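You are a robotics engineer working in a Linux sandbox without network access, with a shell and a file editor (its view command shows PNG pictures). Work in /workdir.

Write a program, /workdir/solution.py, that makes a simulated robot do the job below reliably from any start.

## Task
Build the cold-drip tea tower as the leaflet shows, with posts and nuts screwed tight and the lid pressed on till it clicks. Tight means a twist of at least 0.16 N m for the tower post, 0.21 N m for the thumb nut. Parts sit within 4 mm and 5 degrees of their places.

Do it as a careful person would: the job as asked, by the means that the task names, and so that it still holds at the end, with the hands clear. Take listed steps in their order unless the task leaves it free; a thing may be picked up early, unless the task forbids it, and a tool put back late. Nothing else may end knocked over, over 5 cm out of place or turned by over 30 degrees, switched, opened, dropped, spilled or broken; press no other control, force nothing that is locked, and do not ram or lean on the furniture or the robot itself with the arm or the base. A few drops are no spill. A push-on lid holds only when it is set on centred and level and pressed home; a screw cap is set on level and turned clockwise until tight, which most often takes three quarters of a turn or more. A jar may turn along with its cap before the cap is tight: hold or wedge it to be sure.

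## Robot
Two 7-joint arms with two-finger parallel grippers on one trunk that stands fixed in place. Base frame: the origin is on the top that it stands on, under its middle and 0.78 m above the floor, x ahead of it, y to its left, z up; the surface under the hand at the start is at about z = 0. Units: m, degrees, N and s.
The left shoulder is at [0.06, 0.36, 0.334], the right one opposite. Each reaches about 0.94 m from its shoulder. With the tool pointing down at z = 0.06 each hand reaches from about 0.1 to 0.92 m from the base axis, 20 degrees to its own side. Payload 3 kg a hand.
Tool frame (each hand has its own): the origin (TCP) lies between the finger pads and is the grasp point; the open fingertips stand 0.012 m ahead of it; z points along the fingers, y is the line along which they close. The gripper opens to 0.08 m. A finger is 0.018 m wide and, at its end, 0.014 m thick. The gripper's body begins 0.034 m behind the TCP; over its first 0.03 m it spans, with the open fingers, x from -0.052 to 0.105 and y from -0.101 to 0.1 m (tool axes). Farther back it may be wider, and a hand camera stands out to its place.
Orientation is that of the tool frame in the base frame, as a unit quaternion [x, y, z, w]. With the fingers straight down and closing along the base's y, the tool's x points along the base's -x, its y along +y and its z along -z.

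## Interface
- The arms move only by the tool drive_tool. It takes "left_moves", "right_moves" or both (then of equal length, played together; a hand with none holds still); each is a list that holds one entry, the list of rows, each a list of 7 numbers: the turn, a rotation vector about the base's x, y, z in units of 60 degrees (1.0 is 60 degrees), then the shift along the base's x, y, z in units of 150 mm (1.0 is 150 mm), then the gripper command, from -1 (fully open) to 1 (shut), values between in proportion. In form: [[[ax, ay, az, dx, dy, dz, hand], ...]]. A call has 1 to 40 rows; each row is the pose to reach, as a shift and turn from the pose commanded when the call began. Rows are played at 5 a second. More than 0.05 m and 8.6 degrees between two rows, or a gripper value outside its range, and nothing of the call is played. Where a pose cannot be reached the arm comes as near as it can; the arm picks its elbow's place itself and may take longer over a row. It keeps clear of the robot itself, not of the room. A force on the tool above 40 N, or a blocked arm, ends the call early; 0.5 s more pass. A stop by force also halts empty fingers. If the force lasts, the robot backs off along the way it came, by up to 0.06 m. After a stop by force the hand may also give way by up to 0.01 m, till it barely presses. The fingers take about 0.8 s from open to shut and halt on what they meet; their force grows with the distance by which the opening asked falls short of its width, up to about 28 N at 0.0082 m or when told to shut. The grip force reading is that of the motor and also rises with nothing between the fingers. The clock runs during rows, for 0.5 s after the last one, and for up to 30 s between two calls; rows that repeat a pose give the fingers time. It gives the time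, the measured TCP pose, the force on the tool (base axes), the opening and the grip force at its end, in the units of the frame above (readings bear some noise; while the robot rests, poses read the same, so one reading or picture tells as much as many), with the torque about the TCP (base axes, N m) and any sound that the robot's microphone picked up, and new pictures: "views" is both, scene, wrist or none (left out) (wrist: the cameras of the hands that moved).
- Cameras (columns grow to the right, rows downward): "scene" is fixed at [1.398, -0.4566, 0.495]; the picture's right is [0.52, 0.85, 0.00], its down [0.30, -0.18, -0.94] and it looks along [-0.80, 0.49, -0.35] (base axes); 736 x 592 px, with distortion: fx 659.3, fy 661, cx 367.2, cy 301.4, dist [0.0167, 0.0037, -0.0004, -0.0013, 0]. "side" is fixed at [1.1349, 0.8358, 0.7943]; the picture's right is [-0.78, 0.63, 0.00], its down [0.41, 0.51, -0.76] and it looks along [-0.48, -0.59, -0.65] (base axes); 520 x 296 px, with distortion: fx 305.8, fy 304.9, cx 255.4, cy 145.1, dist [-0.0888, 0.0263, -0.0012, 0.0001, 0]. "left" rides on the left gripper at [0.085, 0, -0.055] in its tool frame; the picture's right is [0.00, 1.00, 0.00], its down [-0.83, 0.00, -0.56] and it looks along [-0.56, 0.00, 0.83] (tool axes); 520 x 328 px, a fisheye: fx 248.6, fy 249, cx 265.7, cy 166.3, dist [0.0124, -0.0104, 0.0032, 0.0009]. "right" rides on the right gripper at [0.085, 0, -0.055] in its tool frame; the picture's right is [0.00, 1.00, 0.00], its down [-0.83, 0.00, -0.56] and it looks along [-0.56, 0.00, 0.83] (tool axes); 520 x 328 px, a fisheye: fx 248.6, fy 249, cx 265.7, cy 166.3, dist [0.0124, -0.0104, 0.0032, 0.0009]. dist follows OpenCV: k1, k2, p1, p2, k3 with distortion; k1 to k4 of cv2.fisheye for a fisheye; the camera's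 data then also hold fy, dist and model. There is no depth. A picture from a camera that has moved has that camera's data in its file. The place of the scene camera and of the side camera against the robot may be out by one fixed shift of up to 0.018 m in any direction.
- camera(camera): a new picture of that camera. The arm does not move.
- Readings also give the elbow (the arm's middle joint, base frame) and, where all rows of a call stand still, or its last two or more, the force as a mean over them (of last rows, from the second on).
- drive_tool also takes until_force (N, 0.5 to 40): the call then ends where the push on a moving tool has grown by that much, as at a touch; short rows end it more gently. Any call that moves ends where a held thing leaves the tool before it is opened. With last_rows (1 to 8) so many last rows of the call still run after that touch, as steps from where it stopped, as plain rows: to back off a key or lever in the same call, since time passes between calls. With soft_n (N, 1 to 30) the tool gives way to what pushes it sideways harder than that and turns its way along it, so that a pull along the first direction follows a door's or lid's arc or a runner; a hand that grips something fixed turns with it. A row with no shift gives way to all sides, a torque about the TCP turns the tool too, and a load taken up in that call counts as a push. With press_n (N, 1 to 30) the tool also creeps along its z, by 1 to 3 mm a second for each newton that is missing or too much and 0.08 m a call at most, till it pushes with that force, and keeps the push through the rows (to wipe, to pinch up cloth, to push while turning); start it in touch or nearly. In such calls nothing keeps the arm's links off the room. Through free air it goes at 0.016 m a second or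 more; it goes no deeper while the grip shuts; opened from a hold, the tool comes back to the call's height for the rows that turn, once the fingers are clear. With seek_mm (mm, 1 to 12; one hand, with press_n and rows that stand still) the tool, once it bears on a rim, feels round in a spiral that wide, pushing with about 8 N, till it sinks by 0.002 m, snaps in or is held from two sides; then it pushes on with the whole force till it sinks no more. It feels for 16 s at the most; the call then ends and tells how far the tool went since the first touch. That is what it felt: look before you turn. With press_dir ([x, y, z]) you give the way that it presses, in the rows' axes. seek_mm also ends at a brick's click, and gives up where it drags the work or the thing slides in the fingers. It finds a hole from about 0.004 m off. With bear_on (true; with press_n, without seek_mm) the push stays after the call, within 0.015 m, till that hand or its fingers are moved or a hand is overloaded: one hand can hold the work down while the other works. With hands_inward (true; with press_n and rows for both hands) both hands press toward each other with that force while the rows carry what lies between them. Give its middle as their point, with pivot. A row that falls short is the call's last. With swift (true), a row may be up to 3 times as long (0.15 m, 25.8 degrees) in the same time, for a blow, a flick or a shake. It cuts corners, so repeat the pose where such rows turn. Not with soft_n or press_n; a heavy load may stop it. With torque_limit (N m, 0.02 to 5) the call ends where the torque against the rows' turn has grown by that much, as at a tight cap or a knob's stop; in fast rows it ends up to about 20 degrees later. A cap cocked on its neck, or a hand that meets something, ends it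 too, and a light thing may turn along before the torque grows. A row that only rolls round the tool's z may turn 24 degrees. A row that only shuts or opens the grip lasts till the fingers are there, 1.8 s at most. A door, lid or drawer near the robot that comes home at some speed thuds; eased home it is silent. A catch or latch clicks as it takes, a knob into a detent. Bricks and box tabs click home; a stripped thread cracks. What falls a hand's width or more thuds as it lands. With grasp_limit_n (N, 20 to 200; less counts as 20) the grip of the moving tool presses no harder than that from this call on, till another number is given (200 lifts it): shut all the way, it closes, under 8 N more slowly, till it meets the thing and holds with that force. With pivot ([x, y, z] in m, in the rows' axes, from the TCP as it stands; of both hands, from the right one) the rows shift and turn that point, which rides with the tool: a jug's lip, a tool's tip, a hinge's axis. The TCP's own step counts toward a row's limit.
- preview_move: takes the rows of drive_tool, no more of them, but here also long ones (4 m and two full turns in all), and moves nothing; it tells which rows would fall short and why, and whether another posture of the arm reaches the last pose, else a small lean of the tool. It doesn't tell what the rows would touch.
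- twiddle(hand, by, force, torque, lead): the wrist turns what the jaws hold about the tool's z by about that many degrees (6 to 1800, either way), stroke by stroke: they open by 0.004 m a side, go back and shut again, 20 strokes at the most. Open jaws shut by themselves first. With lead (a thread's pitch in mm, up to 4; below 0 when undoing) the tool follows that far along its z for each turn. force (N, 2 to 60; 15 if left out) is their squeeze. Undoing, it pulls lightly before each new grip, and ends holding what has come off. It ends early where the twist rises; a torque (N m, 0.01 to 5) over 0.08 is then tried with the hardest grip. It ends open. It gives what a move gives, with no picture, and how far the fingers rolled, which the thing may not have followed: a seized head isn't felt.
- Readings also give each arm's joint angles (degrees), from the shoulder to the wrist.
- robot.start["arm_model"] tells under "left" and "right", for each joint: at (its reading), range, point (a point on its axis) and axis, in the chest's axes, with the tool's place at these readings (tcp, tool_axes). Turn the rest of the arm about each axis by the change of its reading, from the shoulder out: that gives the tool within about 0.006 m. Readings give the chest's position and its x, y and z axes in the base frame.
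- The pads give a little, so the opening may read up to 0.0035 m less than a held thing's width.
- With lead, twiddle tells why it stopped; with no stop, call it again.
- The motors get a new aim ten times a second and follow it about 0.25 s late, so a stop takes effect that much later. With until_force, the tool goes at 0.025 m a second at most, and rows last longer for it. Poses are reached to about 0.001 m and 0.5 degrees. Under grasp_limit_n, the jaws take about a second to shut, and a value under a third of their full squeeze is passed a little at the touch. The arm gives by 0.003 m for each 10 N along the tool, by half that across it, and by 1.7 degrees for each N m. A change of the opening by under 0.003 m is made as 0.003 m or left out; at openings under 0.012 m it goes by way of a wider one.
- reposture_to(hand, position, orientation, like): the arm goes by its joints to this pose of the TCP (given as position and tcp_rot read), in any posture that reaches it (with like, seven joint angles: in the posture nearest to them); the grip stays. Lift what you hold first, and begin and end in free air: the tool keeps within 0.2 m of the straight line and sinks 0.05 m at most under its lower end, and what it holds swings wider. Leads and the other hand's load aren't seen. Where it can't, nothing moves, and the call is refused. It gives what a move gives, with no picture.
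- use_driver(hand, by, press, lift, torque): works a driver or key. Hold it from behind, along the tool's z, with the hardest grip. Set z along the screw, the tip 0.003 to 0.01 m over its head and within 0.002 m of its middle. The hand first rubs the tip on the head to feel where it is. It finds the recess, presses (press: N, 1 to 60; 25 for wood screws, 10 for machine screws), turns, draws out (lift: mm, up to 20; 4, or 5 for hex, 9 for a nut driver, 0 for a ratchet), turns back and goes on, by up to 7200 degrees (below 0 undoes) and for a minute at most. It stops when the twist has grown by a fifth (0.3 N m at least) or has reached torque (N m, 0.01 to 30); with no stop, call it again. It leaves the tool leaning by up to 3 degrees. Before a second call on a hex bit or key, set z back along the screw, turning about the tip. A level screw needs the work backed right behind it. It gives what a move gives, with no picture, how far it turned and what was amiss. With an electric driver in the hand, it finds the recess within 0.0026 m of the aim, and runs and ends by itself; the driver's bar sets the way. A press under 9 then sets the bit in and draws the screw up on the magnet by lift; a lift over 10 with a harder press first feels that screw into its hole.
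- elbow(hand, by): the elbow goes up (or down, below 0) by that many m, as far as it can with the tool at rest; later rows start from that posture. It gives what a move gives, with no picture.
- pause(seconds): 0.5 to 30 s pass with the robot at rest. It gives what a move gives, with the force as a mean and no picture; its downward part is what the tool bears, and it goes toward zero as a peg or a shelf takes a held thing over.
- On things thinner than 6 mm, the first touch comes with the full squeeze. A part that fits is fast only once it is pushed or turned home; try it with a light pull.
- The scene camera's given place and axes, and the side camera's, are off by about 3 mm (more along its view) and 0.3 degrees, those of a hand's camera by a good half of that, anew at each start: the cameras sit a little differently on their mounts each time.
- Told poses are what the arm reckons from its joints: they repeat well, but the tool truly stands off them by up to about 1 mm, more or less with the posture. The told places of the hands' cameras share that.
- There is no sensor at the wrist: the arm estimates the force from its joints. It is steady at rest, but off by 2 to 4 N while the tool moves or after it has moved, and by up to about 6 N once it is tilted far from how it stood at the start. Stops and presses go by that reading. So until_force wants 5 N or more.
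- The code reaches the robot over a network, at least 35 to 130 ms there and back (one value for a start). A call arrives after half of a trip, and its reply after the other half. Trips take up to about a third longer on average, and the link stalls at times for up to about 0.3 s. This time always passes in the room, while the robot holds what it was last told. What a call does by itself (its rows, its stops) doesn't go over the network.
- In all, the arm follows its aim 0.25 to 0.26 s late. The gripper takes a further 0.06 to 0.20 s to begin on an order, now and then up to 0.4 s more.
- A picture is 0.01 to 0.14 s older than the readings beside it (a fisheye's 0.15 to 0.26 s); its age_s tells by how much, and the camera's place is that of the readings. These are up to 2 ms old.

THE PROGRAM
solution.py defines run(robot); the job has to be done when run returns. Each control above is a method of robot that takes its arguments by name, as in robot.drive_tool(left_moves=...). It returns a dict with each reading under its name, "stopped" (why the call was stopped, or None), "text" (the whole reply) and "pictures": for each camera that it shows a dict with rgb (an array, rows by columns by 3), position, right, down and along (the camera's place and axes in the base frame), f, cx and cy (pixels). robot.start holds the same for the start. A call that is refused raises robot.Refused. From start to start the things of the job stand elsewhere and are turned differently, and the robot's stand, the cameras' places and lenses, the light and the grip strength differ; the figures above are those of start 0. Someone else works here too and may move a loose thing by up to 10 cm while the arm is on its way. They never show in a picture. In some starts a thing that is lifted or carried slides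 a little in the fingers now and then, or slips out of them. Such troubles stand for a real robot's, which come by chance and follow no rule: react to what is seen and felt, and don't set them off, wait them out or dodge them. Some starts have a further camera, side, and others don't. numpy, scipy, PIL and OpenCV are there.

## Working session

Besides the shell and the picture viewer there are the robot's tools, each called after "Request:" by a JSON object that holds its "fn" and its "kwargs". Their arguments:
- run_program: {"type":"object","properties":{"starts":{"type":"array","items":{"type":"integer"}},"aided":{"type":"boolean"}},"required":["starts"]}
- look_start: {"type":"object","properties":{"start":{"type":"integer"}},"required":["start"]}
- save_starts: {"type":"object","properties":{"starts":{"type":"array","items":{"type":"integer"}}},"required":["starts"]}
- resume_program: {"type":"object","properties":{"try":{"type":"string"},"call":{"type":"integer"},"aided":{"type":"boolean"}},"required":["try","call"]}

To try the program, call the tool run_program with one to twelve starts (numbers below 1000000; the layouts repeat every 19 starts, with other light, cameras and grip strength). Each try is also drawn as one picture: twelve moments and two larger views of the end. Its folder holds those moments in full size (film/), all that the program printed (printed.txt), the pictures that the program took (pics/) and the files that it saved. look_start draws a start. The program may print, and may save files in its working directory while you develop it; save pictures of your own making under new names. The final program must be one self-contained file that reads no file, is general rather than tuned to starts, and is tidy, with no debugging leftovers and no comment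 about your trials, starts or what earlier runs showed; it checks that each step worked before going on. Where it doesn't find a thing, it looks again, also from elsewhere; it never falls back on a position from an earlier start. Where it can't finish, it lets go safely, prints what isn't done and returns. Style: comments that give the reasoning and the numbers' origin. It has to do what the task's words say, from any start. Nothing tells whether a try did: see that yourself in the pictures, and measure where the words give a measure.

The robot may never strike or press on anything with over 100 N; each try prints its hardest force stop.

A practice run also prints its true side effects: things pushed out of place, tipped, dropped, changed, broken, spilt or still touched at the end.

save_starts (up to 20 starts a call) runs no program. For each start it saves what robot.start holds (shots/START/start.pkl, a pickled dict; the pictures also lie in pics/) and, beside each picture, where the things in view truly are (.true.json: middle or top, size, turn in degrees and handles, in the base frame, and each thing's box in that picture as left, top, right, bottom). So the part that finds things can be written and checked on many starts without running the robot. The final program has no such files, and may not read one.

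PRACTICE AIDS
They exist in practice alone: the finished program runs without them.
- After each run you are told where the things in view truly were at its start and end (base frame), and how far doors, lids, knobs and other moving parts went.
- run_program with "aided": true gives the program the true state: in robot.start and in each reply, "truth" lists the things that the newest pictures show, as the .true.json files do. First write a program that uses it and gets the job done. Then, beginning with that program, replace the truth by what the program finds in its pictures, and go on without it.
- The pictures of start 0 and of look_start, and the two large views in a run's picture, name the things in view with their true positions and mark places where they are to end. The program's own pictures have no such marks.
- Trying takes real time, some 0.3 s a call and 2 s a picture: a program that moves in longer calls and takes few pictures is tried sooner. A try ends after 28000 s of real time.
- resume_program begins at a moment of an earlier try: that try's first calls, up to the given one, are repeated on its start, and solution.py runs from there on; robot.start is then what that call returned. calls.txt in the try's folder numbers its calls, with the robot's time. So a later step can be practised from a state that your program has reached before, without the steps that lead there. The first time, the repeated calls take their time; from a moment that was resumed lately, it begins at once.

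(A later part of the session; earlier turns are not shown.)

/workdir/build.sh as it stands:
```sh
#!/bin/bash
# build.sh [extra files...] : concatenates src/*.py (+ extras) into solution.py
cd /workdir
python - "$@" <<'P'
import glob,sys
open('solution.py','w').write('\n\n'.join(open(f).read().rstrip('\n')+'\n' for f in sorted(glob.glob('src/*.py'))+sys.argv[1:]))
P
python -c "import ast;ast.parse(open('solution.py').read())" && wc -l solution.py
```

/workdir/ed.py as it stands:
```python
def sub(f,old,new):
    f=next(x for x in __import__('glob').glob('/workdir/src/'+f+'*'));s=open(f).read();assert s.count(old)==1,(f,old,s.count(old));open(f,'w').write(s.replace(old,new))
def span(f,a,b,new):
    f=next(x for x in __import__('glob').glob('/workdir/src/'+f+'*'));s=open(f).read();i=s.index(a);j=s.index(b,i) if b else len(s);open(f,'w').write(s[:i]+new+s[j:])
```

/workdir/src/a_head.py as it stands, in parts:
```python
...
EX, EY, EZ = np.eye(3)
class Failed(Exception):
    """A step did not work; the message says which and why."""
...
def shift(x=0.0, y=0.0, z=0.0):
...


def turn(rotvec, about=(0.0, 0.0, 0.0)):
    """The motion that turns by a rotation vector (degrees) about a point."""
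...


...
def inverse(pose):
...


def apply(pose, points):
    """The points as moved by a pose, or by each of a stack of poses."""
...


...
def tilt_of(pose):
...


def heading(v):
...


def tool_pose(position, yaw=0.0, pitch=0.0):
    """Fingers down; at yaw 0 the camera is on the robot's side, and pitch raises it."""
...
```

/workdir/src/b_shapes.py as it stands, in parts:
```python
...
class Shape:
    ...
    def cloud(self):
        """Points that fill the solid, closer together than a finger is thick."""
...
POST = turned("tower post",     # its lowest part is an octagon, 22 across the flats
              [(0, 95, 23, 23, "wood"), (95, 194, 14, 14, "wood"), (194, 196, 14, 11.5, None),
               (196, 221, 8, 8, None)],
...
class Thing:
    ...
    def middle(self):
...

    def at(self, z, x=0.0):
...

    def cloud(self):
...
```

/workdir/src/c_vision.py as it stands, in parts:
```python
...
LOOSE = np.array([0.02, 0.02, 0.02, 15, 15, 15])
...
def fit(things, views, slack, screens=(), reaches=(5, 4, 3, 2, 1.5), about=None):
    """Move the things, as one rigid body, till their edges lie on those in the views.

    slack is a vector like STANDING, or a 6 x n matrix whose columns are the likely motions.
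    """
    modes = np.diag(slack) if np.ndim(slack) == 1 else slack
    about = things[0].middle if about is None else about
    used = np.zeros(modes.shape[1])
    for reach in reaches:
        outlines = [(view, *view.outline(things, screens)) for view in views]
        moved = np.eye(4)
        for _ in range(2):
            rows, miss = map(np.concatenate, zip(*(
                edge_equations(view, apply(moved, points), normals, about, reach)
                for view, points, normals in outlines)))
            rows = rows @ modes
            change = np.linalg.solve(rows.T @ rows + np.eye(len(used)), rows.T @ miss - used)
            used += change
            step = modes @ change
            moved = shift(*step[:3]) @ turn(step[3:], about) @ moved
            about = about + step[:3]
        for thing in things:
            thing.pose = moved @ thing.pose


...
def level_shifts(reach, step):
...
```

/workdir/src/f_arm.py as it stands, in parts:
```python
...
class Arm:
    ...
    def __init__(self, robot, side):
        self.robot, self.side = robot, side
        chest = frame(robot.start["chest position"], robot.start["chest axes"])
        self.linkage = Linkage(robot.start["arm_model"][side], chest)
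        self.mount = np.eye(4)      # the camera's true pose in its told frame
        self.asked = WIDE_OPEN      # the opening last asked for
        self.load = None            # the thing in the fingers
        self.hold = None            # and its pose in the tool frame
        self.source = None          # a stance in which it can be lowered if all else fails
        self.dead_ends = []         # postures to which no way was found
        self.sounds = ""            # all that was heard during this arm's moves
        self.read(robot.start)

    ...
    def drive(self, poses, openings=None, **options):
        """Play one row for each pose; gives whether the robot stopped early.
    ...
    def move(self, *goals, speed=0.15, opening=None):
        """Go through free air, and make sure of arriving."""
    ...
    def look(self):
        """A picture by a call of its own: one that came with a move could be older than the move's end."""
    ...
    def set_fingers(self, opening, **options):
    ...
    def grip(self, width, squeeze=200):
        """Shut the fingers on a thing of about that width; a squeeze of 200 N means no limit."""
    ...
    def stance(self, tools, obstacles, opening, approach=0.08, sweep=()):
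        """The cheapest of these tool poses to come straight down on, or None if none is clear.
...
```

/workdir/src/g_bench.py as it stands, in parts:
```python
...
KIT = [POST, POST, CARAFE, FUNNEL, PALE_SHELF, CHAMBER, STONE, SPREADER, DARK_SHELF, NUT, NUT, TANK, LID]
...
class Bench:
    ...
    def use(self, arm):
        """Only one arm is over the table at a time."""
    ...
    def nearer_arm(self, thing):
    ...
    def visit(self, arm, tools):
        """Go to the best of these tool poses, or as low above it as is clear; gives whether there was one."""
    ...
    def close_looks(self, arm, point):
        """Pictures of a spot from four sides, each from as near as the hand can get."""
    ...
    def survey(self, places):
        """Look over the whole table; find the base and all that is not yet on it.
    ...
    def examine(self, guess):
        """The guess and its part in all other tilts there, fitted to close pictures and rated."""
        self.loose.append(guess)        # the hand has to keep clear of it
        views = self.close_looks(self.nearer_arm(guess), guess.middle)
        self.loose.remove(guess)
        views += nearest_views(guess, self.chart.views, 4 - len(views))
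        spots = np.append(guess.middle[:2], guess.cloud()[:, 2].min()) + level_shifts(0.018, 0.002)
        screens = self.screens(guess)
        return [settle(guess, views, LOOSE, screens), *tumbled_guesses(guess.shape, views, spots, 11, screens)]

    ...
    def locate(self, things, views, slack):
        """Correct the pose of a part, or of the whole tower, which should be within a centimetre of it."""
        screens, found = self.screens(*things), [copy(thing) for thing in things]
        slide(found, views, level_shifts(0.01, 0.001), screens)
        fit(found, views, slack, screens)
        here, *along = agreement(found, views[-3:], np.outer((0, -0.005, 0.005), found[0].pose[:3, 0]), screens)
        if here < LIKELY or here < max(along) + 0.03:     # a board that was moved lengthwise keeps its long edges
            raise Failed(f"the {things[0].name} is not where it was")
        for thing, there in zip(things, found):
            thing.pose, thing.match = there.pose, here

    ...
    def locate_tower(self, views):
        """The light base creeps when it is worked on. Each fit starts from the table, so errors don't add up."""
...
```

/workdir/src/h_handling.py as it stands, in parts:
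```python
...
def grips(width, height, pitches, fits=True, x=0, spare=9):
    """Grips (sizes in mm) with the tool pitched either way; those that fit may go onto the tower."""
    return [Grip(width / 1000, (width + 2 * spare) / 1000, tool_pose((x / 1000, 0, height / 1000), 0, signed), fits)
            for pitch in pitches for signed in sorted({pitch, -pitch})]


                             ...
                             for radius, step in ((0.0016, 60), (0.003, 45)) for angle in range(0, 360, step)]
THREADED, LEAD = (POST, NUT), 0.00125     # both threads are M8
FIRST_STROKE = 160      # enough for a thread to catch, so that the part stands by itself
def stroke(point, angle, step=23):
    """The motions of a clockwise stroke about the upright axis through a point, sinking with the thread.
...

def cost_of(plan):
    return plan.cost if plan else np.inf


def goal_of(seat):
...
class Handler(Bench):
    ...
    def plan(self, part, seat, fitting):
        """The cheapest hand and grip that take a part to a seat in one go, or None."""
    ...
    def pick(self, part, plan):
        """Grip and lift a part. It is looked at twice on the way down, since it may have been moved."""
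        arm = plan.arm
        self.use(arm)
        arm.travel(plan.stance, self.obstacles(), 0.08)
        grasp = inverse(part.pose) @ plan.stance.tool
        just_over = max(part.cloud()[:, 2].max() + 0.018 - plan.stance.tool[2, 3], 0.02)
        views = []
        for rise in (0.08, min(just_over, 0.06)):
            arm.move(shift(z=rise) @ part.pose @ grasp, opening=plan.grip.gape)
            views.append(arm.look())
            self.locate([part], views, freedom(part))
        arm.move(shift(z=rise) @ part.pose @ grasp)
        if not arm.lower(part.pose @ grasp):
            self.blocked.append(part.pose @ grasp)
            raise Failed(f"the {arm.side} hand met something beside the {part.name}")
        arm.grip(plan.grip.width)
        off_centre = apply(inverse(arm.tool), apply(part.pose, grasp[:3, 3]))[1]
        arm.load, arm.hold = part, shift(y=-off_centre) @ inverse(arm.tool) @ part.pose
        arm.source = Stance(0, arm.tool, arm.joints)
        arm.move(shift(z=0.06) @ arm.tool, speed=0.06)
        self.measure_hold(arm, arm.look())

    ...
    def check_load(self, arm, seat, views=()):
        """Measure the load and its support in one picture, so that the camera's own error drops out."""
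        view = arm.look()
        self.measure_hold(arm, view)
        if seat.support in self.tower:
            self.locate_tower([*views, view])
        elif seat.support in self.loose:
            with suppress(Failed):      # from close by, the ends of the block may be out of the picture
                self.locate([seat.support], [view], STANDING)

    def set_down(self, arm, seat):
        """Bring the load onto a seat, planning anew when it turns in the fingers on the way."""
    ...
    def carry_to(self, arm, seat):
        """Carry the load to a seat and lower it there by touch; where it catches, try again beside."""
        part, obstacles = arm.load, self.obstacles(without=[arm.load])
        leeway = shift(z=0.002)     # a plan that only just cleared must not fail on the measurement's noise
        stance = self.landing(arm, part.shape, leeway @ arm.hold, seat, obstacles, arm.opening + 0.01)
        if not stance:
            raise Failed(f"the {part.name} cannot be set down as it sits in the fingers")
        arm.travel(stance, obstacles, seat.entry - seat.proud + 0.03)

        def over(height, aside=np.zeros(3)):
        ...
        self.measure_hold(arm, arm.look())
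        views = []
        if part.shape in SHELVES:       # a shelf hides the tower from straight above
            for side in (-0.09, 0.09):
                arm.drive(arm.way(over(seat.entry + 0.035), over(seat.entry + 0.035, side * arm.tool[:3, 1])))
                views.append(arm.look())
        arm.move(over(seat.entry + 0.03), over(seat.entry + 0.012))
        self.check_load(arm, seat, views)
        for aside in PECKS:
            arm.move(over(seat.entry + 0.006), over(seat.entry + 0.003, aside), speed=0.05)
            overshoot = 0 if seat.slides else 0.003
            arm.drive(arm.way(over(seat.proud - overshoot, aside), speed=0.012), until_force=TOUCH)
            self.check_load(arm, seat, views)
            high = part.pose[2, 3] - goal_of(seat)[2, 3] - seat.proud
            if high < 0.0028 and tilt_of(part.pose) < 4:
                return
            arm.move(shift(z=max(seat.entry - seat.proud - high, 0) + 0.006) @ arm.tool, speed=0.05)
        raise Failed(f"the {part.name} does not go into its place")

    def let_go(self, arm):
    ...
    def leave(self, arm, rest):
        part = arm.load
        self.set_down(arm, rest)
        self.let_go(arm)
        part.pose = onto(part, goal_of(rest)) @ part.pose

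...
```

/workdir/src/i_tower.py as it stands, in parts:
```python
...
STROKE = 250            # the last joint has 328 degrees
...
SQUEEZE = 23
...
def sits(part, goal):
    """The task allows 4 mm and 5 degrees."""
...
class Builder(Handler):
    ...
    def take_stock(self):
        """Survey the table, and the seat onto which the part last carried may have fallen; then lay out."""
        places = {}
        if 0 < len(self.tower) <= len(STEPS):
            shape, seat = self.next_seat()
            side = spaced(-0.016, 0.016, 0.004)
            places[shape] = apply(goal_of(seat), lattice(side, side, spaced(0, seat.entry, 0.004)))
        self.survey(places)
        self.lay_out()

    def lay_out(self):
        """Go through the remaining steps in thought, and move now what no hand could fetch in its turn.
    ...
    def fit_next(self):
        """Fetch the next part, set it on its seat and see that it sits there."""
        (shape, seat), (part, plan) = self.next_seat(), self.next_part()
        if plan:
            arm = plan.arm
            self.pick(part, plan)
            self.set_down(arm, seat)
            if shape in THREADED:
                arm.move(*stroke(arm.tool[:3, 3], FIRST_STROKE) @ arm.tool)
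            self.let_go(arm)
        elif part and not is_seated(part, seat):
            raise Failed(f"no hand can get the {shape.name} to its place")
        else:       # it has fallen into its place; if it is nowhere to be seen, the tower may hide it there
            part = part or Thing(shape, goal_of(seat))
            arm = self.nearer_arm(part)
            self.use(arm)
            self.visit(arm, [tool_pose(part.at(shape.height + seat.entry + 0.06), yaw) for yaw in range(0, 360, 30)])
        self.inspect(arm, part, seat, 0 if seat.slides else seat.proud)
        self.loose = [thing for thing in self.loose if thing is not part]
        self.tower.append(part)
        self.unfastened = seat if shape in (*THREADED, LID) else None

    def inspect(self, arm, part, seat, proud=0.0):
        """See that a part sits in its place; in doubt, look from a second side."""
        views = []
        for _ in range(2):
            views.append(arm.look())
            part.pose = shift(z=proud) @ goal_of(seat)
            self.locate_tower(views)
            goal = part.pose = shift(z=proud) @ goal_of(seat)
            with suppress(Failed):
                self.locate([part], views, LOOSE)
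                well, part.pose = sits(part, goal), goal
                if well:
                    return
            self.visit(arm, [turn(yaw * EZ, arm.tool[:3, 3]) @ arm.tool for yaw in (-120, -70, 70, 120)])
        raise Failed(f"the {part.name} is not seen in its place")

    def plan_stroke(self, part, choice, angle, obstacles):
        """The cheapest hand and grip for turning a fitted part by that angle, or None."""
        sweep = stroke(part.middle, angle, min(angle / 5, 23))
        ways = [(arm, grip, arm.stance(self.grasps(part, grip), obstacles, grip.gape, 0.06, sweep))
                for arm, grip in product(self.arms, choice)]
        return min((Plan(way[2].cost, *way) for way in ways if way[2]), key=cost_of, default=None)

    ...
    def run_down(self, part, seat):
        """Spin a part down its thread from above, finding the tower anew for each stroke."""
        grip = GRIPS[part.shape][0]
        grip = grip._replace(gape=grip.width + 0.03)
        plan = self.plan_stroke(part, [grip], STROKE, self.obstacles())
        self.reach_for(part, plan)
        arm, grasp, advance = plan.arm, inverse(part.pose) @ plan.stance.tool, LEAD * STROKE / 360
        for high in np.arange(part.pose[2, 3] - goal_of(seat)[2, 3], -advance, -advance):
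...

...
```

View /workdir/v/a.png

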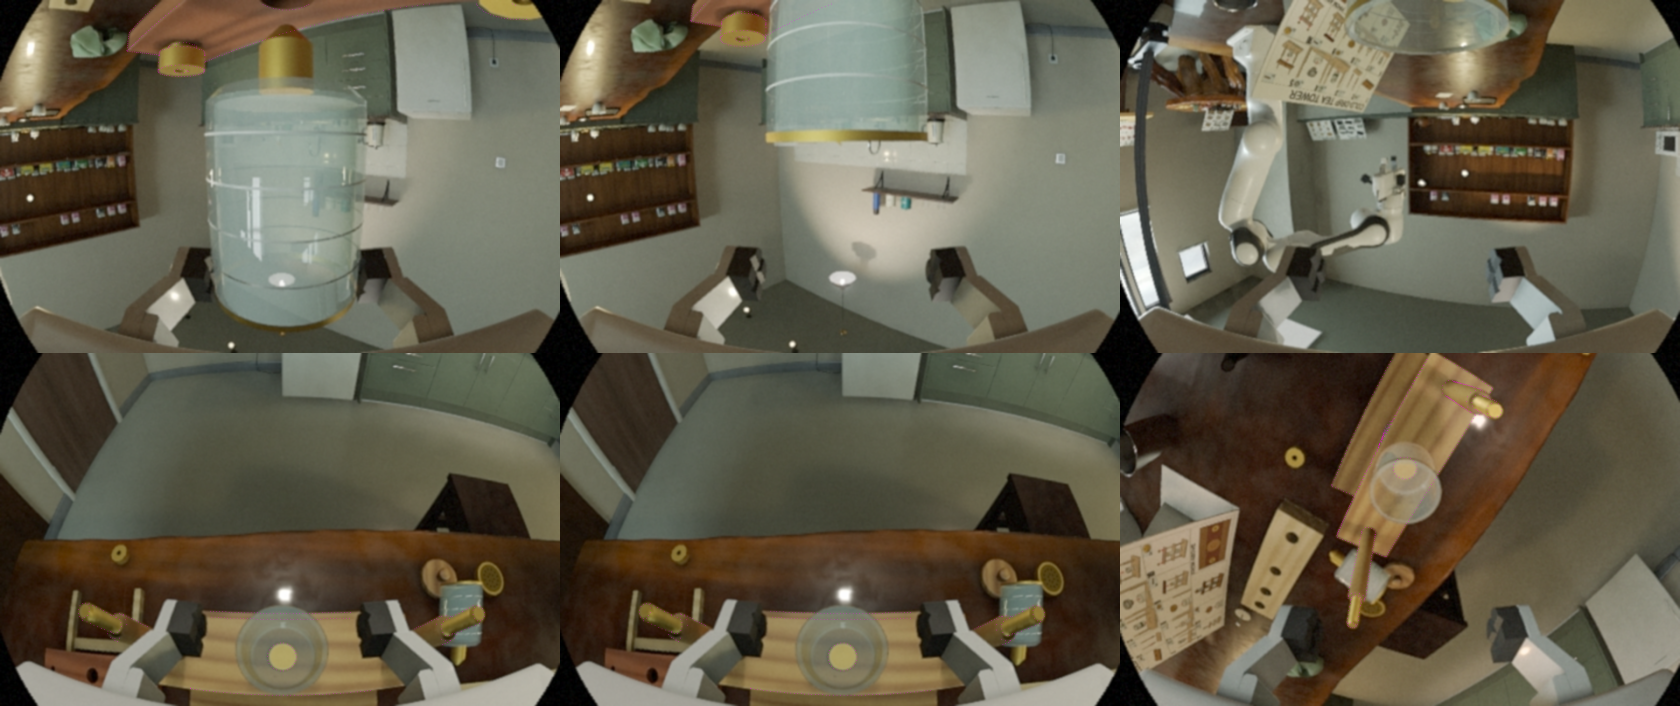

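```bash
cd /workdir && python - <<'E'
from ed import *
sub('b_','(95, 194, 14, 14, "wood")','(95, 194, 14.2, 14.2, "wood")')
span('h_','PECKS = ','THREADED, LEAD','''# Spots to try, spread like a sunflower's seeds, two to the square mm: a nut's hole catches within 0.7 mm only.
PECKS = [0.0004 * np.sqrt(k) * apply(turn(137.5 * k * EZ), EX) for k in range(48)]
''')
sub('h_','''def cost_of(plan):''','''def upright(tool):
    """Whether a hand leans so little that its camera shows what lies below the fingers."""
    return tilt_of(tool) > 140


def cost_of(plan):''')
sub('h_','for signed in sorted({pitch, -pitch})]','for signed in sorted({pitch, -pitch}, reverse=True)]')
sub('h_','''        if seat.support in self.tower:
            self.locate_tower([*views, view])
        elif seat.support in self.loose:''','''        if upright(arm.tool) and seat.support in self.tower:
            self.locate_tower([*views, view])
        elif upright(arm.tool) and seat.support in self.loose:''')
sub('h_','''"""Carry the load to a seat and lower it there by touch; where it catches, try again beside."""''','''"""Carry the load to a seat and lower it there by touch.

        Where it catches, it is lifted and tried beside: sliding it about would drag the light base along.
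        """''')
sub('h_','''        for aside in PECKS:
''','''        near = 0.0037 if part.shape in THREADED else 0.0028     # about half of what a miss leaves it too high
        for aside in PECKS:
''')
sub('h_','if high < 0.0028 and','if high < near and')
sub('g_','''        spots = np.append(guess.middle[:2], guess.cloud()[:, 2].min()) + level_shifts(0.018, 0.002)
''','''        doubt = np.clip(guess.shape.height / 3, 0.018, 0.036)       # a long part may be misplaced along its sides
        spots = np.append(guess.middle[:2], guess.cloud()[:, 2].min()) + level_shifts(doubt, 0.002)
''')
sub('i_','''        self.survey(places)
        self.lay_out()
''','''        for _ in range(2):
            self.survey(places)
            if sum(thing.shape in KIT for thing in self.loose + self.tower) == len(KIT):
                break
        self.lay_out()
''')
sub('i_','''        """Survey the table, and the seat onto which the part last carried may have fallen; then lay out."""''','''        """Survey the table and the seat onto which the last part may have fallen, twice if a part is missing."""''')
sub('i_','''            arm = plan.arm
            self.pick(part, plan)
            self.set_down(arm, seat)
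''','''            arm = plan.arm
            if not upright(plan.grip.pose):     # the hand won't see the tower once it holds the part
                self.locate_tower(self.close_looks(arm, goal_of(seat)[:3, 3]))
            self.pick(part, plan)
            for hand in self.arms:
                hand.sounds = ""
            self.set_down(arm, seat)
''')
sub('i_','''            arm = self.nearer_arm(part)
            self.use(arm)
            self.visit(arm, [tool_pose(part.at(shape.height + seat.entry + 0.06), yaw) for yaw in range(0, 360, 30)])
''','''            arm = self.nearer_arm(part)
''')
span('i_','    def inspect(','    def plan_stroke','''    def inspect(self, arm, part, seat, proud=0.0):
        """See that a part sits in its place: from where the hand is, if that is above it; in doubt, from all sides."""
        def seen_in(views):
            self.locate_tower(views)
            goal = shift(z=proud) @ goal_of(seat)
            part.pose, found = goal, Thing(part.shape, goal)
            self.locate([found], views, LOOSE)
            return sits(found, goal)

        with suppress(Failed):
            if upright(arm.tool) and np.linalg.norm(arm.tool[:2, 3] - part.middle[:2]) < 0.06 and seen_in([arm.look()]):
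                return
        if not seen_in(self.close_looks(arm, part.at(part.shape.height))):
            raise Failed(f"the {part.name} does not sit in its place")

''')
span('i_','        arm, grasp, advance = ','        self.let_go(arm)\n        self.inspect(arm, part, seat)','''        arm, grasp = plan.arm, inverse(part.pose) @ plan.stance.tool
        high, stops = seat.proud, 0
        while high > -LEAD / 2 and stops < 2:       # a single stop may come from the torque estimate's drift
            self.locate_tower([arm.look()])
            arm.move(part.pose @ grasp)
            arm.grip(grip.width, SQUEEZE)
            start = arm.tool
            stops = stops + 1 if arm.drive(stroke(start[:3, 3], STROKE) @ start, torque_limit=0.35) else 0
            angle = max((heading(start[:3, 0]) - heading(arm.tool[:3, 0]) + 20) % 360 - 20, 1)
            arm.set_fingers(grip.gape)
            arm.drive(stroke(start[:3, 3], -angle) @ arm.tool)
            high -= LEAD * angle / 360
            part.pose = shift(z=max(high, 0)) @ goal_of(seat)
''')
sub('f_','''self.sounds = ""            # all that was heard during this arm's moves''','''self.sounds = ""            # what was heard during this arm's moves with the present part''')
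E
grep -n "def screens" -A6 src/g_bench.py
```

```text
167:    def screens(self, *things):
168-        """What may hide the things: a hand's load, and their neighbours but for those of glass."""
169-        near = [other for other in self.loose + self.tower if other.shape not in (CARAFE, *VESSELS, TEAPOT)
170-                and np.linalg.norm((other.middle - things[0].middle)[:2]) < other.shape.radius + 0.1]
171-        return [other for other in {*near, *(arm.load for arm in self.arms)} if other and other not in things]
172-
173-    def locate(self, things, views, slack):
```

```bash
cd /workdir && python - <<'E'
from ed import *
span('i_','        def seen_in(views):','    def plan_stroke','''        def seen_in(views):
            self.locate_tower(views)
            goal = part.pose = shift(z=proud) @ goal_of(seat)
            self.locate([part], views, LOOSE)
            well, part.pose = sits(part, goal), goal
            return well

        part.pose = shift(z=proud) @ goal_of(seat)
        above = upright(arm.tool) and np.linalg.norm(arm.tool[:2, 3] - part.middle[:2]) < 0.06
        with suppress(Failed):
            if above and seen_in([arm.look()]):
                return
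        if not seen_in(self.close_looks(arm, part.at(part.shape.height))):
            raise Failed(f"the {part.name} does not sit in its place")

''')
sub('g_','''        screens, found = self.screens(*things), [copy''','''        if not views:
            raise Failed(f"no hand can get a look at the {things[0].name}")
        screens, found = self.screens(*things), [copy''')
E
tail -5 mock.py; time python mock.py 2>&1 | cut -c1-250
```

```text
    return f"{n} t{r.t:.0f} calls {r.calls} pics {r.pics} cpu {time.time()-t0:.0f} "+' '.join(dict.fromkeys(N))
if __name__=='__main__':
    from multiprocessing import Pool
    cv2.setNumThreads(1)
    for r in Pool(2).imap(go,[int(a) for a in sys.argv[1:]] or range(19)): print(r,flush=True)
Still running in the background as job /tmp/bash_jobs.1000/fd6a1a083daa (pid 5744).
```

```bash
tail -n +6 /tmp/bash_jobs.1000/fd6a1a083daa/stdout | sed 's/RELAY \w* /R:/g; s/calls [0-9]* pics [0-9]* //'
```

```text
0 t922 cpu 129 R:chamber chamber:l20/2 R:nut R:lid spreader:l15/2 FAILED the tank lid does not click fasten>press_home
1 t881 cpu 109 R:nut tank:r50/5 FAILED the tank lid does not click fasten>press_home
2 t906 cpu 101 R:stone stone:r15/12 R:nut nut:l15/3 chamber:r20/3 spreader:r15/2 FAILED the tank lid does not click fasten>press_home
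3 t952 cpu 93 R:post R:funnel funnel:l15/2 R:nut nut:l15/3 R:lid lid:r15/4 FAILED the tank lid does not click fasten>press_home
4 t1035 cpu 126 R:post R:shelf SHORT:set_down R:stone stone:r15/4 R:nut nut:r15/6 R:lid chamber:r20/4 tank:l65/8 FAILED the tank lid does not click fasten>press_home
5 t914 cpu 131 R:nut R:lid spreader:l15/3 FAILED the tank lid does not click fasten>press_home
6 t864 cpu 107 R:nut tank:r20/1 FAILED the tank lid does not click fasten>press_home
7 t896 cpu 96 R:nut R:lid spreader:l15/3 tank:l20/1 FAILED the tank lid does not click fasten>press_home
8 t881 cpu 107 R:nut tank:l90/10 FAILED the tank lid does not click fasten>press_home
9 t852 cpu 92 FAILED the tank lid does not click fasten>press_home
10 t867 cpu 80 R:nut spreader:r15/3 FAILED the tank lid does not click fasten>press_home
11 t857 cpu 93 R:nut FAILED the tank lid does not click fasten>press_home
12 t924 cpu 87 R:nut chamber:r65/6 tank:r50/5 FAILED the tank lid does not click fasten>press_home
13 t1017 cpu 148 R:post R:carafe carafe:r20/3 R:funnel funnel:r15/4 R:stone stone:r30/3 R:nut nut:l15/4 nut:r15/7 R:lid chamber:r20/5 FAILED the tank lid does not click fast
14 t895 cpu 114 R:funnel R:lid lid:r15/3 spreader:r45/8 FAILED the tank lid does not click fasten>press_home
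15 t844 cpu 102 FAILED the tank lid does not click fasten>press_home
16 t950 cpu 107 R:chamber chamber:r20/1 R:nut nut:l15/3 R:lid lid:r15/3 FAILED the tank lid does not click fasten>press_home
17 t893 cpu 101 R:carafe R:stone FAILED the tank lid does not click fasten>press_home
18 t927 cpu 124 R:funnel funnel:r45/4 R:nut FAILED the tank lid does not click fasten>press_home
```

```bash
cd /workdir; ./build.sh devhook.py
```

```text
2084 solution.py
```

Request:
{"fn": "run_program", "kwargs": {"starts": [39,40,41,43,47,51,55,56], "aided": true}}

```text
start 39: the program ran to its end; ended at 1756 s after 910 calls; force stops 0; side effects: none; picture: runs/026_start39/film.png
truly, at the start (base frame, m): tower base middle [0.507, 0.082, 0.017], turned 91.0 degrees; pale shelf middle [0.625, 0.354, 0.018], turned -91.0 degrees; dark shelf middle [0.473, 0.312, 0.014], turned 60.0 degrees; tea carafe middle [0.654, -0.069, 0.031], turned -161.0 degrees; steel funnel middle [0.565, -0.21, 0.014], turned 129.0 degrees; leaf chamber middle [0.47, -0.185, 0.048], turned 90.0 degrees; filter stone middle [0.606, -0.368, 0.019], turned -63.0 degrees; drip spreader middle [0.481, -0.445, 0.009], turned -84.0 degrees; water tank middle [0.574, -0.073, 0.029], turned 95.0 degrees; tower post middle [0.47, -0.31, 0.115], turned 90.0 degrees; thumb nut middle [0.625, 0.036, 0.008], turned 25.0 degrees; tower post middle [0.47, -0.255, 0.115], turned 90.0 degrees; thumb nut middle [0.711, -0.005, 0.008], turned -70.0 degrees; tank lid middle [0.68, -0.189, 0.016], turned 46.0 degrees; linen napkin middle [0.594, -0.552, 0.016], its own corners [[0.579, -0.573, 0.001], [0.607, -0.482, 0.001], [0.553, -0.459, 0.024], [0.545, -0.682, 0.002]], 30% lying open; parts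 block middle [0.47, -0.2, 0.017], turned 90.0 degrees
truly, at the end (base frame, m): tower base middle [0.505, 0.081, 0.017], turned 90.0 degrees; pale shelf middle [0.506, 0.082, 0.121], turned -90.0 degrees; dark shelf middle [0.506, 0.081, 0.221], turned 90.0 degrees; tea carafe middle [0.505, 0.081, 0.046], turned 139.0 degrees; steel funnel middle [0.505, 0.081, 0.075], turned -124.0 degrees; leaf chamber middle [0.507, 0.082, 0.141], turned 175.0 degrees; filter stone middle [0.506, 0.081, 0.15], turned -67.0 degrees; drip spreader middle [0.507, 0.082, 0.179], turned -92.0 degrees; water tank middle [0.507, 0.082, 0.253], turned -142.0 degrees; tower post middle [0.506, 0.161, 0.131], turned -176.0 degrees; thumb nut middle [0.506, 0.161, 0.235], turned 93.0 degrees; tower post middle [0.505, 0.001, 0.131], turned -149.0 degrees; thumb nut middle [0.505, 0.001, 0.235], turned -110.0 degrees; tank lid middle [0.507, 0.082, 0.313], turned -91.0 degrees; tasting bowl middle [0.29, 0.54, 0.015], turned 90.0 degrees; leaflet middle [0.263, -0.356, 0.133], turned 101.0 degrees
real 2361 s 8 v242 seen_in tower base m0.72/0.39 d[0.4 0.5 0.2] T0.1 err[ 1.2 -0.   0.2] trueT0 
  #908 v242 seen_in tank lid m0.64/0.12 d[ 1.2  0.2 -1.2] T1.2 err[ 0.5 -0.7 -1.5] trueT0 
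The tea tower is built.

start 40: the program ran to its end; ended at 1807 s after 921 calls; force stops 0; side effects: none; picture: runs/026_start40/film.png
truly, at the start (base frame, m): tower base middle [0.651, 0.199, 0.017], turned 80.0 degrees; pale shelf middle [0.709, 0.554, 0.016], turned -78.0 degrees; dark shelf middle [0.575, 0.515, 0.018], turned 87.0 degrees; tea carafe middle [0.518, 0.112, 0.031], turned -98.0 degrees; steel funnel middle [0.698, -0.09, 0.014], turned 108.0 degrees; leaf chamber middle [0.692, -0.254, 0.036], turned 70.0 degrees; filter stone middle [0.676, -0.17, 0.019], turned 78.0 degrees; drip spreader middle [0.788, -0.185, 0.009], turned 1.0 degrees; water tank middle [0.565, 0.012, 0.06], turned 93.0 degrees; tower post middle [0.578, -0.202, 0.115], turned 93.0 degrees; thumb nut middle [0.704, 0.364, 0.008], turned -37.0 degrees; tower post middle [0.575, -0.147, 0.115], turned 93.0 degrees; thumb nut middle [0.765, 0.222, 0.008], turned 102.0 degrees; tank lid middle [0.678, -0.005, 0.016], turned -175.0 degrees; leaflet middle [0.37, -0.24, 0.133], turned 79.0 degrees; teapot lid middle [0.347, 0.281, 0.116], turned 150.0 degrees
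truly, at the end (base frame, m): tower base middle [0.647, 0.199, 0.017], turned 80.0 degrees; pale shelf middle [0.647, 0.2, 0.121], turned 80.0 degrees; dark shelf middle [0.648, 0.199, 0.221], turned 81.0 degrees; tea carafe middle [0.648, 0.2, 0.046], turned -144.0 degrees; steel funnel middle [0.646, 0.201, 0.075], turned -175.0 degrees; leaf chamber middle [0.647, 0.2, 0.141], turned 32.0 degrees; filter stone middle [0.647, 0.202, 0.15], turned -22.0 degrees; drip spreader middle [0.648, 0.201, 0.179], turned 48.0 degrees; water tank middle [0.648, 0.199, 0.253], turned -146.0 degrees; tower post middle [0.634, 0.12, 0.131], turned 50.0 degrees; thumb nut middle [0.634, 0.12, 0.235], turned 120.0 degrees; tower post middle [0.661, 0.278, 0.131], turned 88.0 degrees; thumb nut middle [0.661, 0.278, 0.235], turned 118.0 degrees; tank lid middle [0.648, 0.199, 0.313], turned 136.0 degrees; tasting bowl middle [0.39, 0.64, 0.015], turned 90.0 degrees; tasting bowl middle [0.25, 0.55, 0.015], turned 90.0 degrees
real 2205 s 0 v238 seen_in tower base m0.72/0.33 d[ 0.1 -0.   0.7] T0.0 err[ 0.2 -0.1  0.7] trueT0 
  #920 v238 seen_in tank lid m0.61/0.26 d[0.1 0.4 0.5] T0.4 err[-0.7  0.1  0.6] trueT0 
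The tea tower is built.

start 41: the program ran to its end; ended at 1477 s after 765 calls; force stops 0; side effects: none; picture: runs/026_start41/film.png
truly, at the start (base frame, m): tower base middle [0.663, 0.073, 0.017], turned 91.0 degrees; pale shelf middle [0.768, 0.495, 0.006], turned 68.0 degrees; dark shelf middle [0.607, 0.41, 0.018], turned 97.0 degrees; tea carafe middle [0.73, -0.079, 0.031], turned 89.0 degrees; steel funnel middle [0.797, 0.049, 0.014], turned -143.0 degrees; leaf chamber middle [0.742, -0.355, 0.036], turned -3.0 degrees; filter stone middle [0.77, -0.172, 0.019], turned 108.0 degrees; drip spreader middle [0.829, -0.291, 0.009], turned -121.0 degrees; water tank middle [0.524, -0.072, 0.052], turned -12.0 degrees; tower post middle [0.621, -0.349, 0.115], turned 85.0 degrees; thumb nut middle [0.724, 0.218, 0.008], turned -117.0 degrees; tower post middle [0.626, -0.294, 0.115], turned 85.0 degrees; thumb nut middle [0.647, 0.242, 0.008], turned 170.0 degrees; tank lid middle [0.819, -0.086, 0.016], turned -127.0 degrees; parts block middle [0.631, -0.239, 0.017], turned 85.0 degrees; leaflet middle [0.361, -0.314, 0.133], turned 94.0 degrees
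truly, at the end (base frame, m): tower base middle [0.659, 0.072, 0.017], turned 88.0 degrees; pale shelf middle [0.658, 0.072, 0.121], turned 88.0 degrees; dark shelf middle [0.659, 0.071, 0.221], turned 88.0 degrees; tea carafe middle [0.659, 0.073, 0.046], turned 107.0 degrees; steel funnel middle [0.658, 0.073, 0.075], turned -136.0 degrees; leaf chamber middle [0.659, 0.072, 0.141], turned 9.0 degrees; filter stone middle [0.659, 0.072, 0.15], turned -130.0 degrees; drip spreader middle [0.659, 0.072, 0.179], turned 11.0 degrees; water tank middle [0.659, 0.072, 0.253], turned 2.0 degrees; tower post middle [0.661, 0.152, 0.131], turned -108.0 degrees; thumb nut middle [0.661, 0.152, 0.235], turned 149.0 degrees; tower post middle [0.656, -0.008, 0.131], turned 25.0 degrees; thumb nut middle [0.656, -0.008, 0.235], turned -123.0 degrees; tank lid middle [0.659, 0.072, 0.313], turned 107.0 degrees; tasting bowl middle [0.44, 0.54, 0.015], turned 90.0 degrees
real 1802 s 181 seen_in tower base m0.71/0.38 d[-0.6  0.6 -0.1] T0.0 err[-1.1  0.4 -0.1] trueT0 
  #764 v181 seen_in tank lid m0.68/0.09 d[ 0.2 -0.   0.1] T0.6 err[-0.7  0.5 -0.5] trueT0 
The tea tower is built.

start 43: the program ran to its end; ended at 1457 s after 757 calls; force stops 0; side effects: none; picture: runs/026_start43/film.png
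truly, at the start (base frame, m): tower base middle [0.634, 0.139, 0.017], turned 93.0 degrees; pale shelf middle [0.682, 0.44, 0.018], turned 58.0 degrees; dark shelf middle [0.606, 0.488, 0.018], turned 58.0 degrees; tea carafe middle [0.696, -0.049, 0.031], turned 7.0 degrees; steel funnel middle [0.707, -0.131, 0.014], turned 74.0 degrees; leaf chamber middle [0.473, 0.024, 0.036], turned 19.0 degrees; filter stone middle [0.656, -0.315, 0.019], turned -147.0 degrees; drip spreader middle [0.785, 0.103, 0.009], turned 122.0 degrees; water tank middle [0.565, -0.068, 0.06], turned 86.0 degrees; tower post middle [0.549, -0.283, 0.115], turned 86.0 degrees; thumb nut middle [0.592, 0.287, 0.008], turned 90.0 degrees; tower post middle [0.553, -0.228, 0.115], turned 86.0 degrees; thumb nut middle [0.799, 0.311, 0.008], turned -4.0 degrees; tank lid middle [0.768, -0.23, 0.016], turned -16.0 degrees; teapot lid middle [0.347, 0.232, 0.116], turned 150.0 degrees; shelf rest middle [0.644, 0.464, 0.006], turned 58.0 degrees
truly, at the end (base frame, m): tower base middle [0.633, 0.137, 0.017], turned 92.0 degrees; pale shelf middle [0.633, 0.138, 0.121], turned -88.0 degrees; dark shelf middle [0.633, 0.137, 0.221], turned -89.0 degrees; tea carafe middle [0.634, 0.137, 0.046], turned -90.0 degrees; steel funnel middle [0.634, 0.137, 0.075], turned -44.0 degrees; leaf chamber middle [0.633, 0.137, 0.141], turned -11.0 degrees; filter stone middle [0.633, 0.137, 0.15], turned -3.0 degrees; drip spreader middle [0.633, 0.136, 0.179], turned 6.0 degrees; water tank middle [0.633, 0.136, 0.253], turned 106.0 degrees; tower post middle [0.631, 0.217, 0.131], turned -118.0 degrees; thumb nut middle [0.636, 0.057, 0.235], turned -173.0 degrees; tower post middle [0.636, 0.057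, 0.131], turned 12.0 degrees; thumb nut middle [0.631, 0.217, 0.235], turned 172.0 degrees; tank lid middle [0.633, 0.136, 0.313], turned 19.0 degrees; tasting bowl middle [0.39, 0.59, 0.015], turned 90.0 degrees; tasting bowl middle [0.25, 0.5, 0.015], turned 90.0 degrees
real 1927 s 181 seen_in tower base m0.75/0.45 d[-0.2 -0.2 -0.2] T0.0 err[-0.6 -1.  -0.2] trueT0 
  #756 v181 seen_in tank lid m0.68/0.26 d[-0.7 -0.1 -0.3] T0.9 err[-1.1 -0.4 -1.1] trueT0 
The tea tower is built.

start 47: the program ran to its end; ended at 1300 s after 693 calls; force stops 0; side effects: none; picture: runs/026_start47/film.png
truly, at the start (base frame, m): tower base middle [0.531, 0.103, 0.017], turned 160.0 degrees; pale shelf middle [0.625, 0.397, 0.018], turned 73.0 degrees; dark shelf middle [0.509, 0.513, 0.013], turned 66.0 degrees; tea carafe middle [0.537, -0.065, 0.031], turned 86.0 degrees; steel funnel middle [0.611, -0.229, 0.014], turned 54.0 degrees; leaf chamber middle [0.447, -0.162, 0.048], turned 91.0 degrees; filter stone middle [0.635, -0.365, 0.019], turned 97.0 degrees; drip spreader middle [0.68, -0.09, 0.009], turned -40.0 degrees; water tank middle [0.445, -0.072, 0.06], turned 91.0 degrees; tower post middle [0.45, -0.287, 0.115], turned 91.0 degrees; thumb nut middle [0.541, 0.235, 0.008], turned 101.0 degrees; tower post middle [0.449, -0.232, 0.115], turned 91.0 degrees; thumb nut middle [0.695, 0.187, 0.008], turned 1.0 degrees; tank lid middle [0.716, -0.202, 0.016], turned 58.0 degrees; linen napkin middle [0.594, -0.552, 0.016], its own corners [[0.579, -0.573, 0.001], [0.607, -0.482, 0.001], [0.553, -0.459, 0.024], [0.545, -0.682, 0.002]], 30% lying open; teapot lid middle [0.247, 0.181, 0.116], turned 150.0 degrees
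truly, at the end (base frame, m): tower base middle [0.532, 0.1, 0.017], turned 157.0 degrees; pale shelf middle [0.531, 0.101, 0.121], turned 157.0 degrees; dark shelf middle [0.531, 0.101, 0.221], turned -23.0 degrees; tea carafe middle [0.532, 0.101, 0.046], turned 26.0 degrees; steel funnel middle [0.532, 0.1, 0.075], turned 68.0 degrees; leaf chamber middle [0.532, 0.101, 0.141], turned 60.0 degrees; filter stone middle [0.532, 0.1, 0.15], turned -140.0 degrees; drip spreader middle [0.531, 0.101, 0.179], turned -14.0 degrees; water tank middle [0.532, 0.1, 0.253], turned -176.0 degrees; tower post middle [0.605, 0.069, 0.131], turned -83.0 degrees; thumb nut middle [0.458, 0.132, 0.235], turned -116.0 degrees; tower post middle [0.458, 0.132, 0.131], turned -124.0 degrees; thumb nut middle [0.605, 0.069, 0.235], turned 84.0 degrees; tank lid middle [0.532, 0.1, 0.315], turned 78.0 degrees; tasting bowl middle [0.29, 0.54, 0.015], turned 90.0 degrees
real 1684 s 163 seen_in tower base m0.73/0.40 d[-0.1 -0.6  1. ] T0.0 err[-0.1  0.3  1. ] trueT0 
  #692 v163 seen_in tank lid m0.70/0.39 d[ 0.3  0.  -0.1] T1.1 err[ 0.1 -0.  -1.5] trueT0 
The tea tower is built.

start 51: the program ran to its end; ended at 1461 s after 714 calls; force stops 0; side effects: none; picture: runs/026_start51/film.png
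truly, at the start (base frame, m): tower base middle [0.662, 0.253, 0.017], turned -101.0 degrees; pale shelf middle [0.701, 0.563, 0.018], turned -77.0 degrees; dark shelf middle [0.587, 0.511, 0.016], turned -93.0 degrees; tea carafe middle [0.788, 0.02, 0.031], turned 125.0 degrees; steel funnel middle [0.761, -0.09, 0.014], turned 125.0 degrees; leaf chamber middle [0.608, -0.294, 0.036], turned -81.0 degrees; filter stone middle [0.732, -0.212, 0.019], turned 48.0 degrees; drip spreader middle [0.521, 0.11, 0.009], turned 32.0 degrees; water tank middle [0.641, 0.023, 0.06], turned 90.0 degrees; tower post middle [0.64, -0.192, 0.115], turned 90.0 degrees; thumb nut middle [0.636, 0.104, 0.008], turned 169.0 degrees; tower post middle [0.64, -0.137, 0.115], turned 90.0 degrees; thumb nut middle [0.777, 0.134, 0.008], turned -149.0 degrees; tank lid middle [0.81, -0.207, 0.016], turned 173.0 degrees; teapot lid middle [0.397, 0.281, 0.116], turned 150.0 degrees; dark teapot middle [0.4, 0.28, 0.053], turned 150.0 degrees
truly, at the end (base frame, m): tower base middle [0.661, 0.253, 0.017], turned -103.0 degrees; pale shelf middle [0.661, 0.252, 0.121], turned -102.0 degrees; dark shelf middle [0.661, 0.252, 0.221], turned -103.0 degrees; tea carafe middle [0.661, 0.253, 0.046], turned 74.0 degrees; steel funnel middle [0.661, 0.252, 0.075], turned 102.0 degrees; leaf chamber middle [0.662, 0.252, 0.141], turned 120.0 degrees; filter stone middle [0.661, 0.252, 0.15], turned -21.0 degrees; drip spreader middle [0.661, 0.253, 0.179], turned -17.0 degrees; water tank middle [0.641, 0.023, 0.06], turned 90.0 degrees; tower post middle [0.678, 0.331, 0.131], turned 80.0 degrees; thumb nut middle [0.636, 0.104, 0.008], turned 169.0 degrees; tower post middle [0.644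, 0.175, 0.131], turned 139.0 degrees; thumb nut middle [0.644, 0.175, 0.235], turned 101.0 degrees; tank lid middle [0.759, -0.02, 0.016], turned 178.0 degrees; parts block middle [0.64, -0.082, 0.017], turned 90.0 degrees; teapot lid middle [0.397, 0.281, 0.116], turned 150.0 degrees
real 1969 s  the thumb nut to its place.
Setback: the left arm cannot be sent aside.
Setback: the left hand did not get where it was sent: None.
Not done: fit the thumb nut, fit the water tank, fit the tank lid.

start 55: the program ran to its end; ended at 1432 s after 742 calls; force stops 0; side effects: none; picture: runs/026_start55/film.png
truly, at the start (base frame, m): tower base middle [0.62, 0.09, 0.017], turned 90.0 degrees; pale shelf middle [0.693, 0.419, 0.018], turned 98.0 degrees; dark shelf middle [0.588, 0.326, 0.017], turned 92.0 degrees; tea carafe middle [0.744, 0.174, 0.031], turned 153.0 degrees; steel funnel middle [0.622, -0.387, 0.014], turned -167.0 degrees; leaf chamber middle [0.54, -0.35, 0.036], turned -89.0 degrees; filter stone middle [0.75, 0.028, 0.019], turned 58.0 degrees; drip spreader middle [0.642, -0.177, 0.009], turned -160.0 degrees; water tank middle [0.682, -0.082, 0.029], turned -91.0 degrees; tower post middle [0.539, -0.291, 0.115], turned 89.0 degrees; thumb nut middle [0.513, 0.016, 0.008], turned -169.0 degrees; tower post middle [0.54, -0.236, 0.115], turned 89.0 degrees; thumb nut middle [0.521, 0.275, 0.008], turned -24.0 degrees; tank lid middle [0.778, -0.215, 0.016], turned -31.0 degrees; parts block middle [0.541, -0.181, 0.017], turned 89.0 degrees; shelf rest middle [0.648, 0.413, 0.006], turned 98.0 degrees
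truly, at the end (base frame, m): tower base middle [0.618, 0.087, 0.017], turned 87.0 degrees; pale shelf middle [0.619, 0.088, 0.121], turned 87.0 degrees; dark shelf middle [0.619, 0.087, 0.221], turned 87.0 degrees; tea carafe middle [0.618, 0.087, 0.046], turned -163.0 degrees; steel funnel middle [0.618, 0.087, 0.075], turned 12.0 degrees; leaf chamber middle [0.618, 0.088, 0.141], turned 118.0 degrees; filter stone middle [0.62, 0.089, 0.15], turned -92.0 degrees; drip spreader middle [0.619, 0.089, 0.179], turned -161.0 degrees; water tank middle [0.619, 0.088, 0.253], turned -98.0 degrees; tower post middle [0.623, 0.167, 0.131], turned -28.0 degrees; thumb nut middle [0.614, 0.008, 0.235], turned -43.0 degrees; tower post middle [0.614, 0.008, 0.131], turned -101.0 degrees; thumb nut middle [0.623, 0.167, 0.235], turned -30.0 degrees; tank lid middle [0.619, 0.088, 0.313], turned 8.0 degrees; tasting bowl middle [0.39, 0.54, 0.015], turned 90.0 degrees; leaflet middle [0.342, -0.335, 0.133], turned 89.0 degrees
real 1932 s #741 v181 seen_in tower base m0.76/0.41 d[ 1.7  1.3 -0.2] T0.0 err[ 1.2  1.7 -0.2] trueT0 
  #741 v181 seen_in tank lid m0.67/0.38 d[0.5 1.6 1.1] T1.9 err[0.8 1.9 0.4] trueT0 
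The tea tower is built.

start 56: the program ran to its end; ended at 1486 s after 751 calls; force stops 0; side effects: none; picture: runs/026_start56/film.png
truly, at the start (base frame, m): tower base middle [0.565, 0.045, 0.017], turned 92.0 degrees; pale shelf middle [0.677, 0.287, 0.016], turned 62.0 degrees; dark shelf middle [0.516, 0.304, 0.015], turned -68.0 degrees; tea carafe middle [0.627, -0.117, 0.031], turned -81.0 degrees; steel funnel middle [0.635, -0.29, 0.014], turned -81.0 degrees; leaf chamber middle [0.438, -0.061, 0.036], turned -178.0 degrees; filter stone middle [0.641, -0.438, 0.019], turned 19.0 degrees; drip spreader middle [0.745, -0.341, 0.009], turned 73.0 degrees; water tank middle [0.639, -0.221, 0.03], turned -99.0 degrees; tower post middle [0.493, -0.367, 0.115], turned 83.0 degrees; thumb nut middle [0.745, 0.105, 0.008], turned 147.0 degrees; tower post middle [0.499, -0.312, 0.115], turned 83.0 degrees; thumb nut middle [0.746, 0.038, 0.008], turned -136.0 degrees; tank lid middle [0.738, -0.156, 0.016], turned 71.0 degrees; leaflet middle [0.28, -0.363, 0.133], turned 85.0 degrees; parts block middle [0.506, -0.257, 0.017], turned 83.0 degrees
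truly, at the end (base frame, m): tower base middle [0.563, 0.045, 0.017], turned 93.0 degrees; pale shelf middle [0.563, 0.045, 0.121], turned -87.0 degrees; dark shelf middle [0.563, 0.045, 0.221], turned -88.0 degrees; tea carafe middle [0.563, 0.045, 0.046], turned -76.0 degrees; steel funnel middle [0.564, 0.046, 0.075], turned -43.0 degrees; leaf chamber middle [0.564, 0.045, 0.141], turned -110.0 degrees; filter stone middle [0.565, 0.045, 0.15], turned -150.0 degrees; drip spreader middle [0.563, 0.046, 0.179], turned 98.0 degrees; water tank middle [0.563, 0.045, 0.253], turned 69.0 degrees; tower post middle [0.559, 0.125, 0.131], turned 13.0 degrees; thumb nut middle [0.566, -0.035, 0.235], turned 162.0 degrees; tower post middle [0.566, -0.035, 0.131], turned -69.0 degrees; thumb nut middle [0.559, 0.125, 0.235], turned 96.0 degrees; tank lid middle [0.563, 0.045, 0.315], turned 51.0 degrees; tasting bowl middle [0.34, 0.49, 0.015], turned 90.0 degrees; leaflet middle [0.28, -0.363, 0.133], turned 85.0 degrees
real 2013 s 0 v184 seen_in tower base m0.72/0.40 d[0.3 0.2 0.3] T0.1 err[ 0.2 -0.4  0.3] trueT0 
  #750 v184 seen_in tank lid m0.74/0.17 d[-0.7  0.   0. ] T0.6 err[-0.7 -0.5 -2.1] trueT0 
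The tea tower is built.
```

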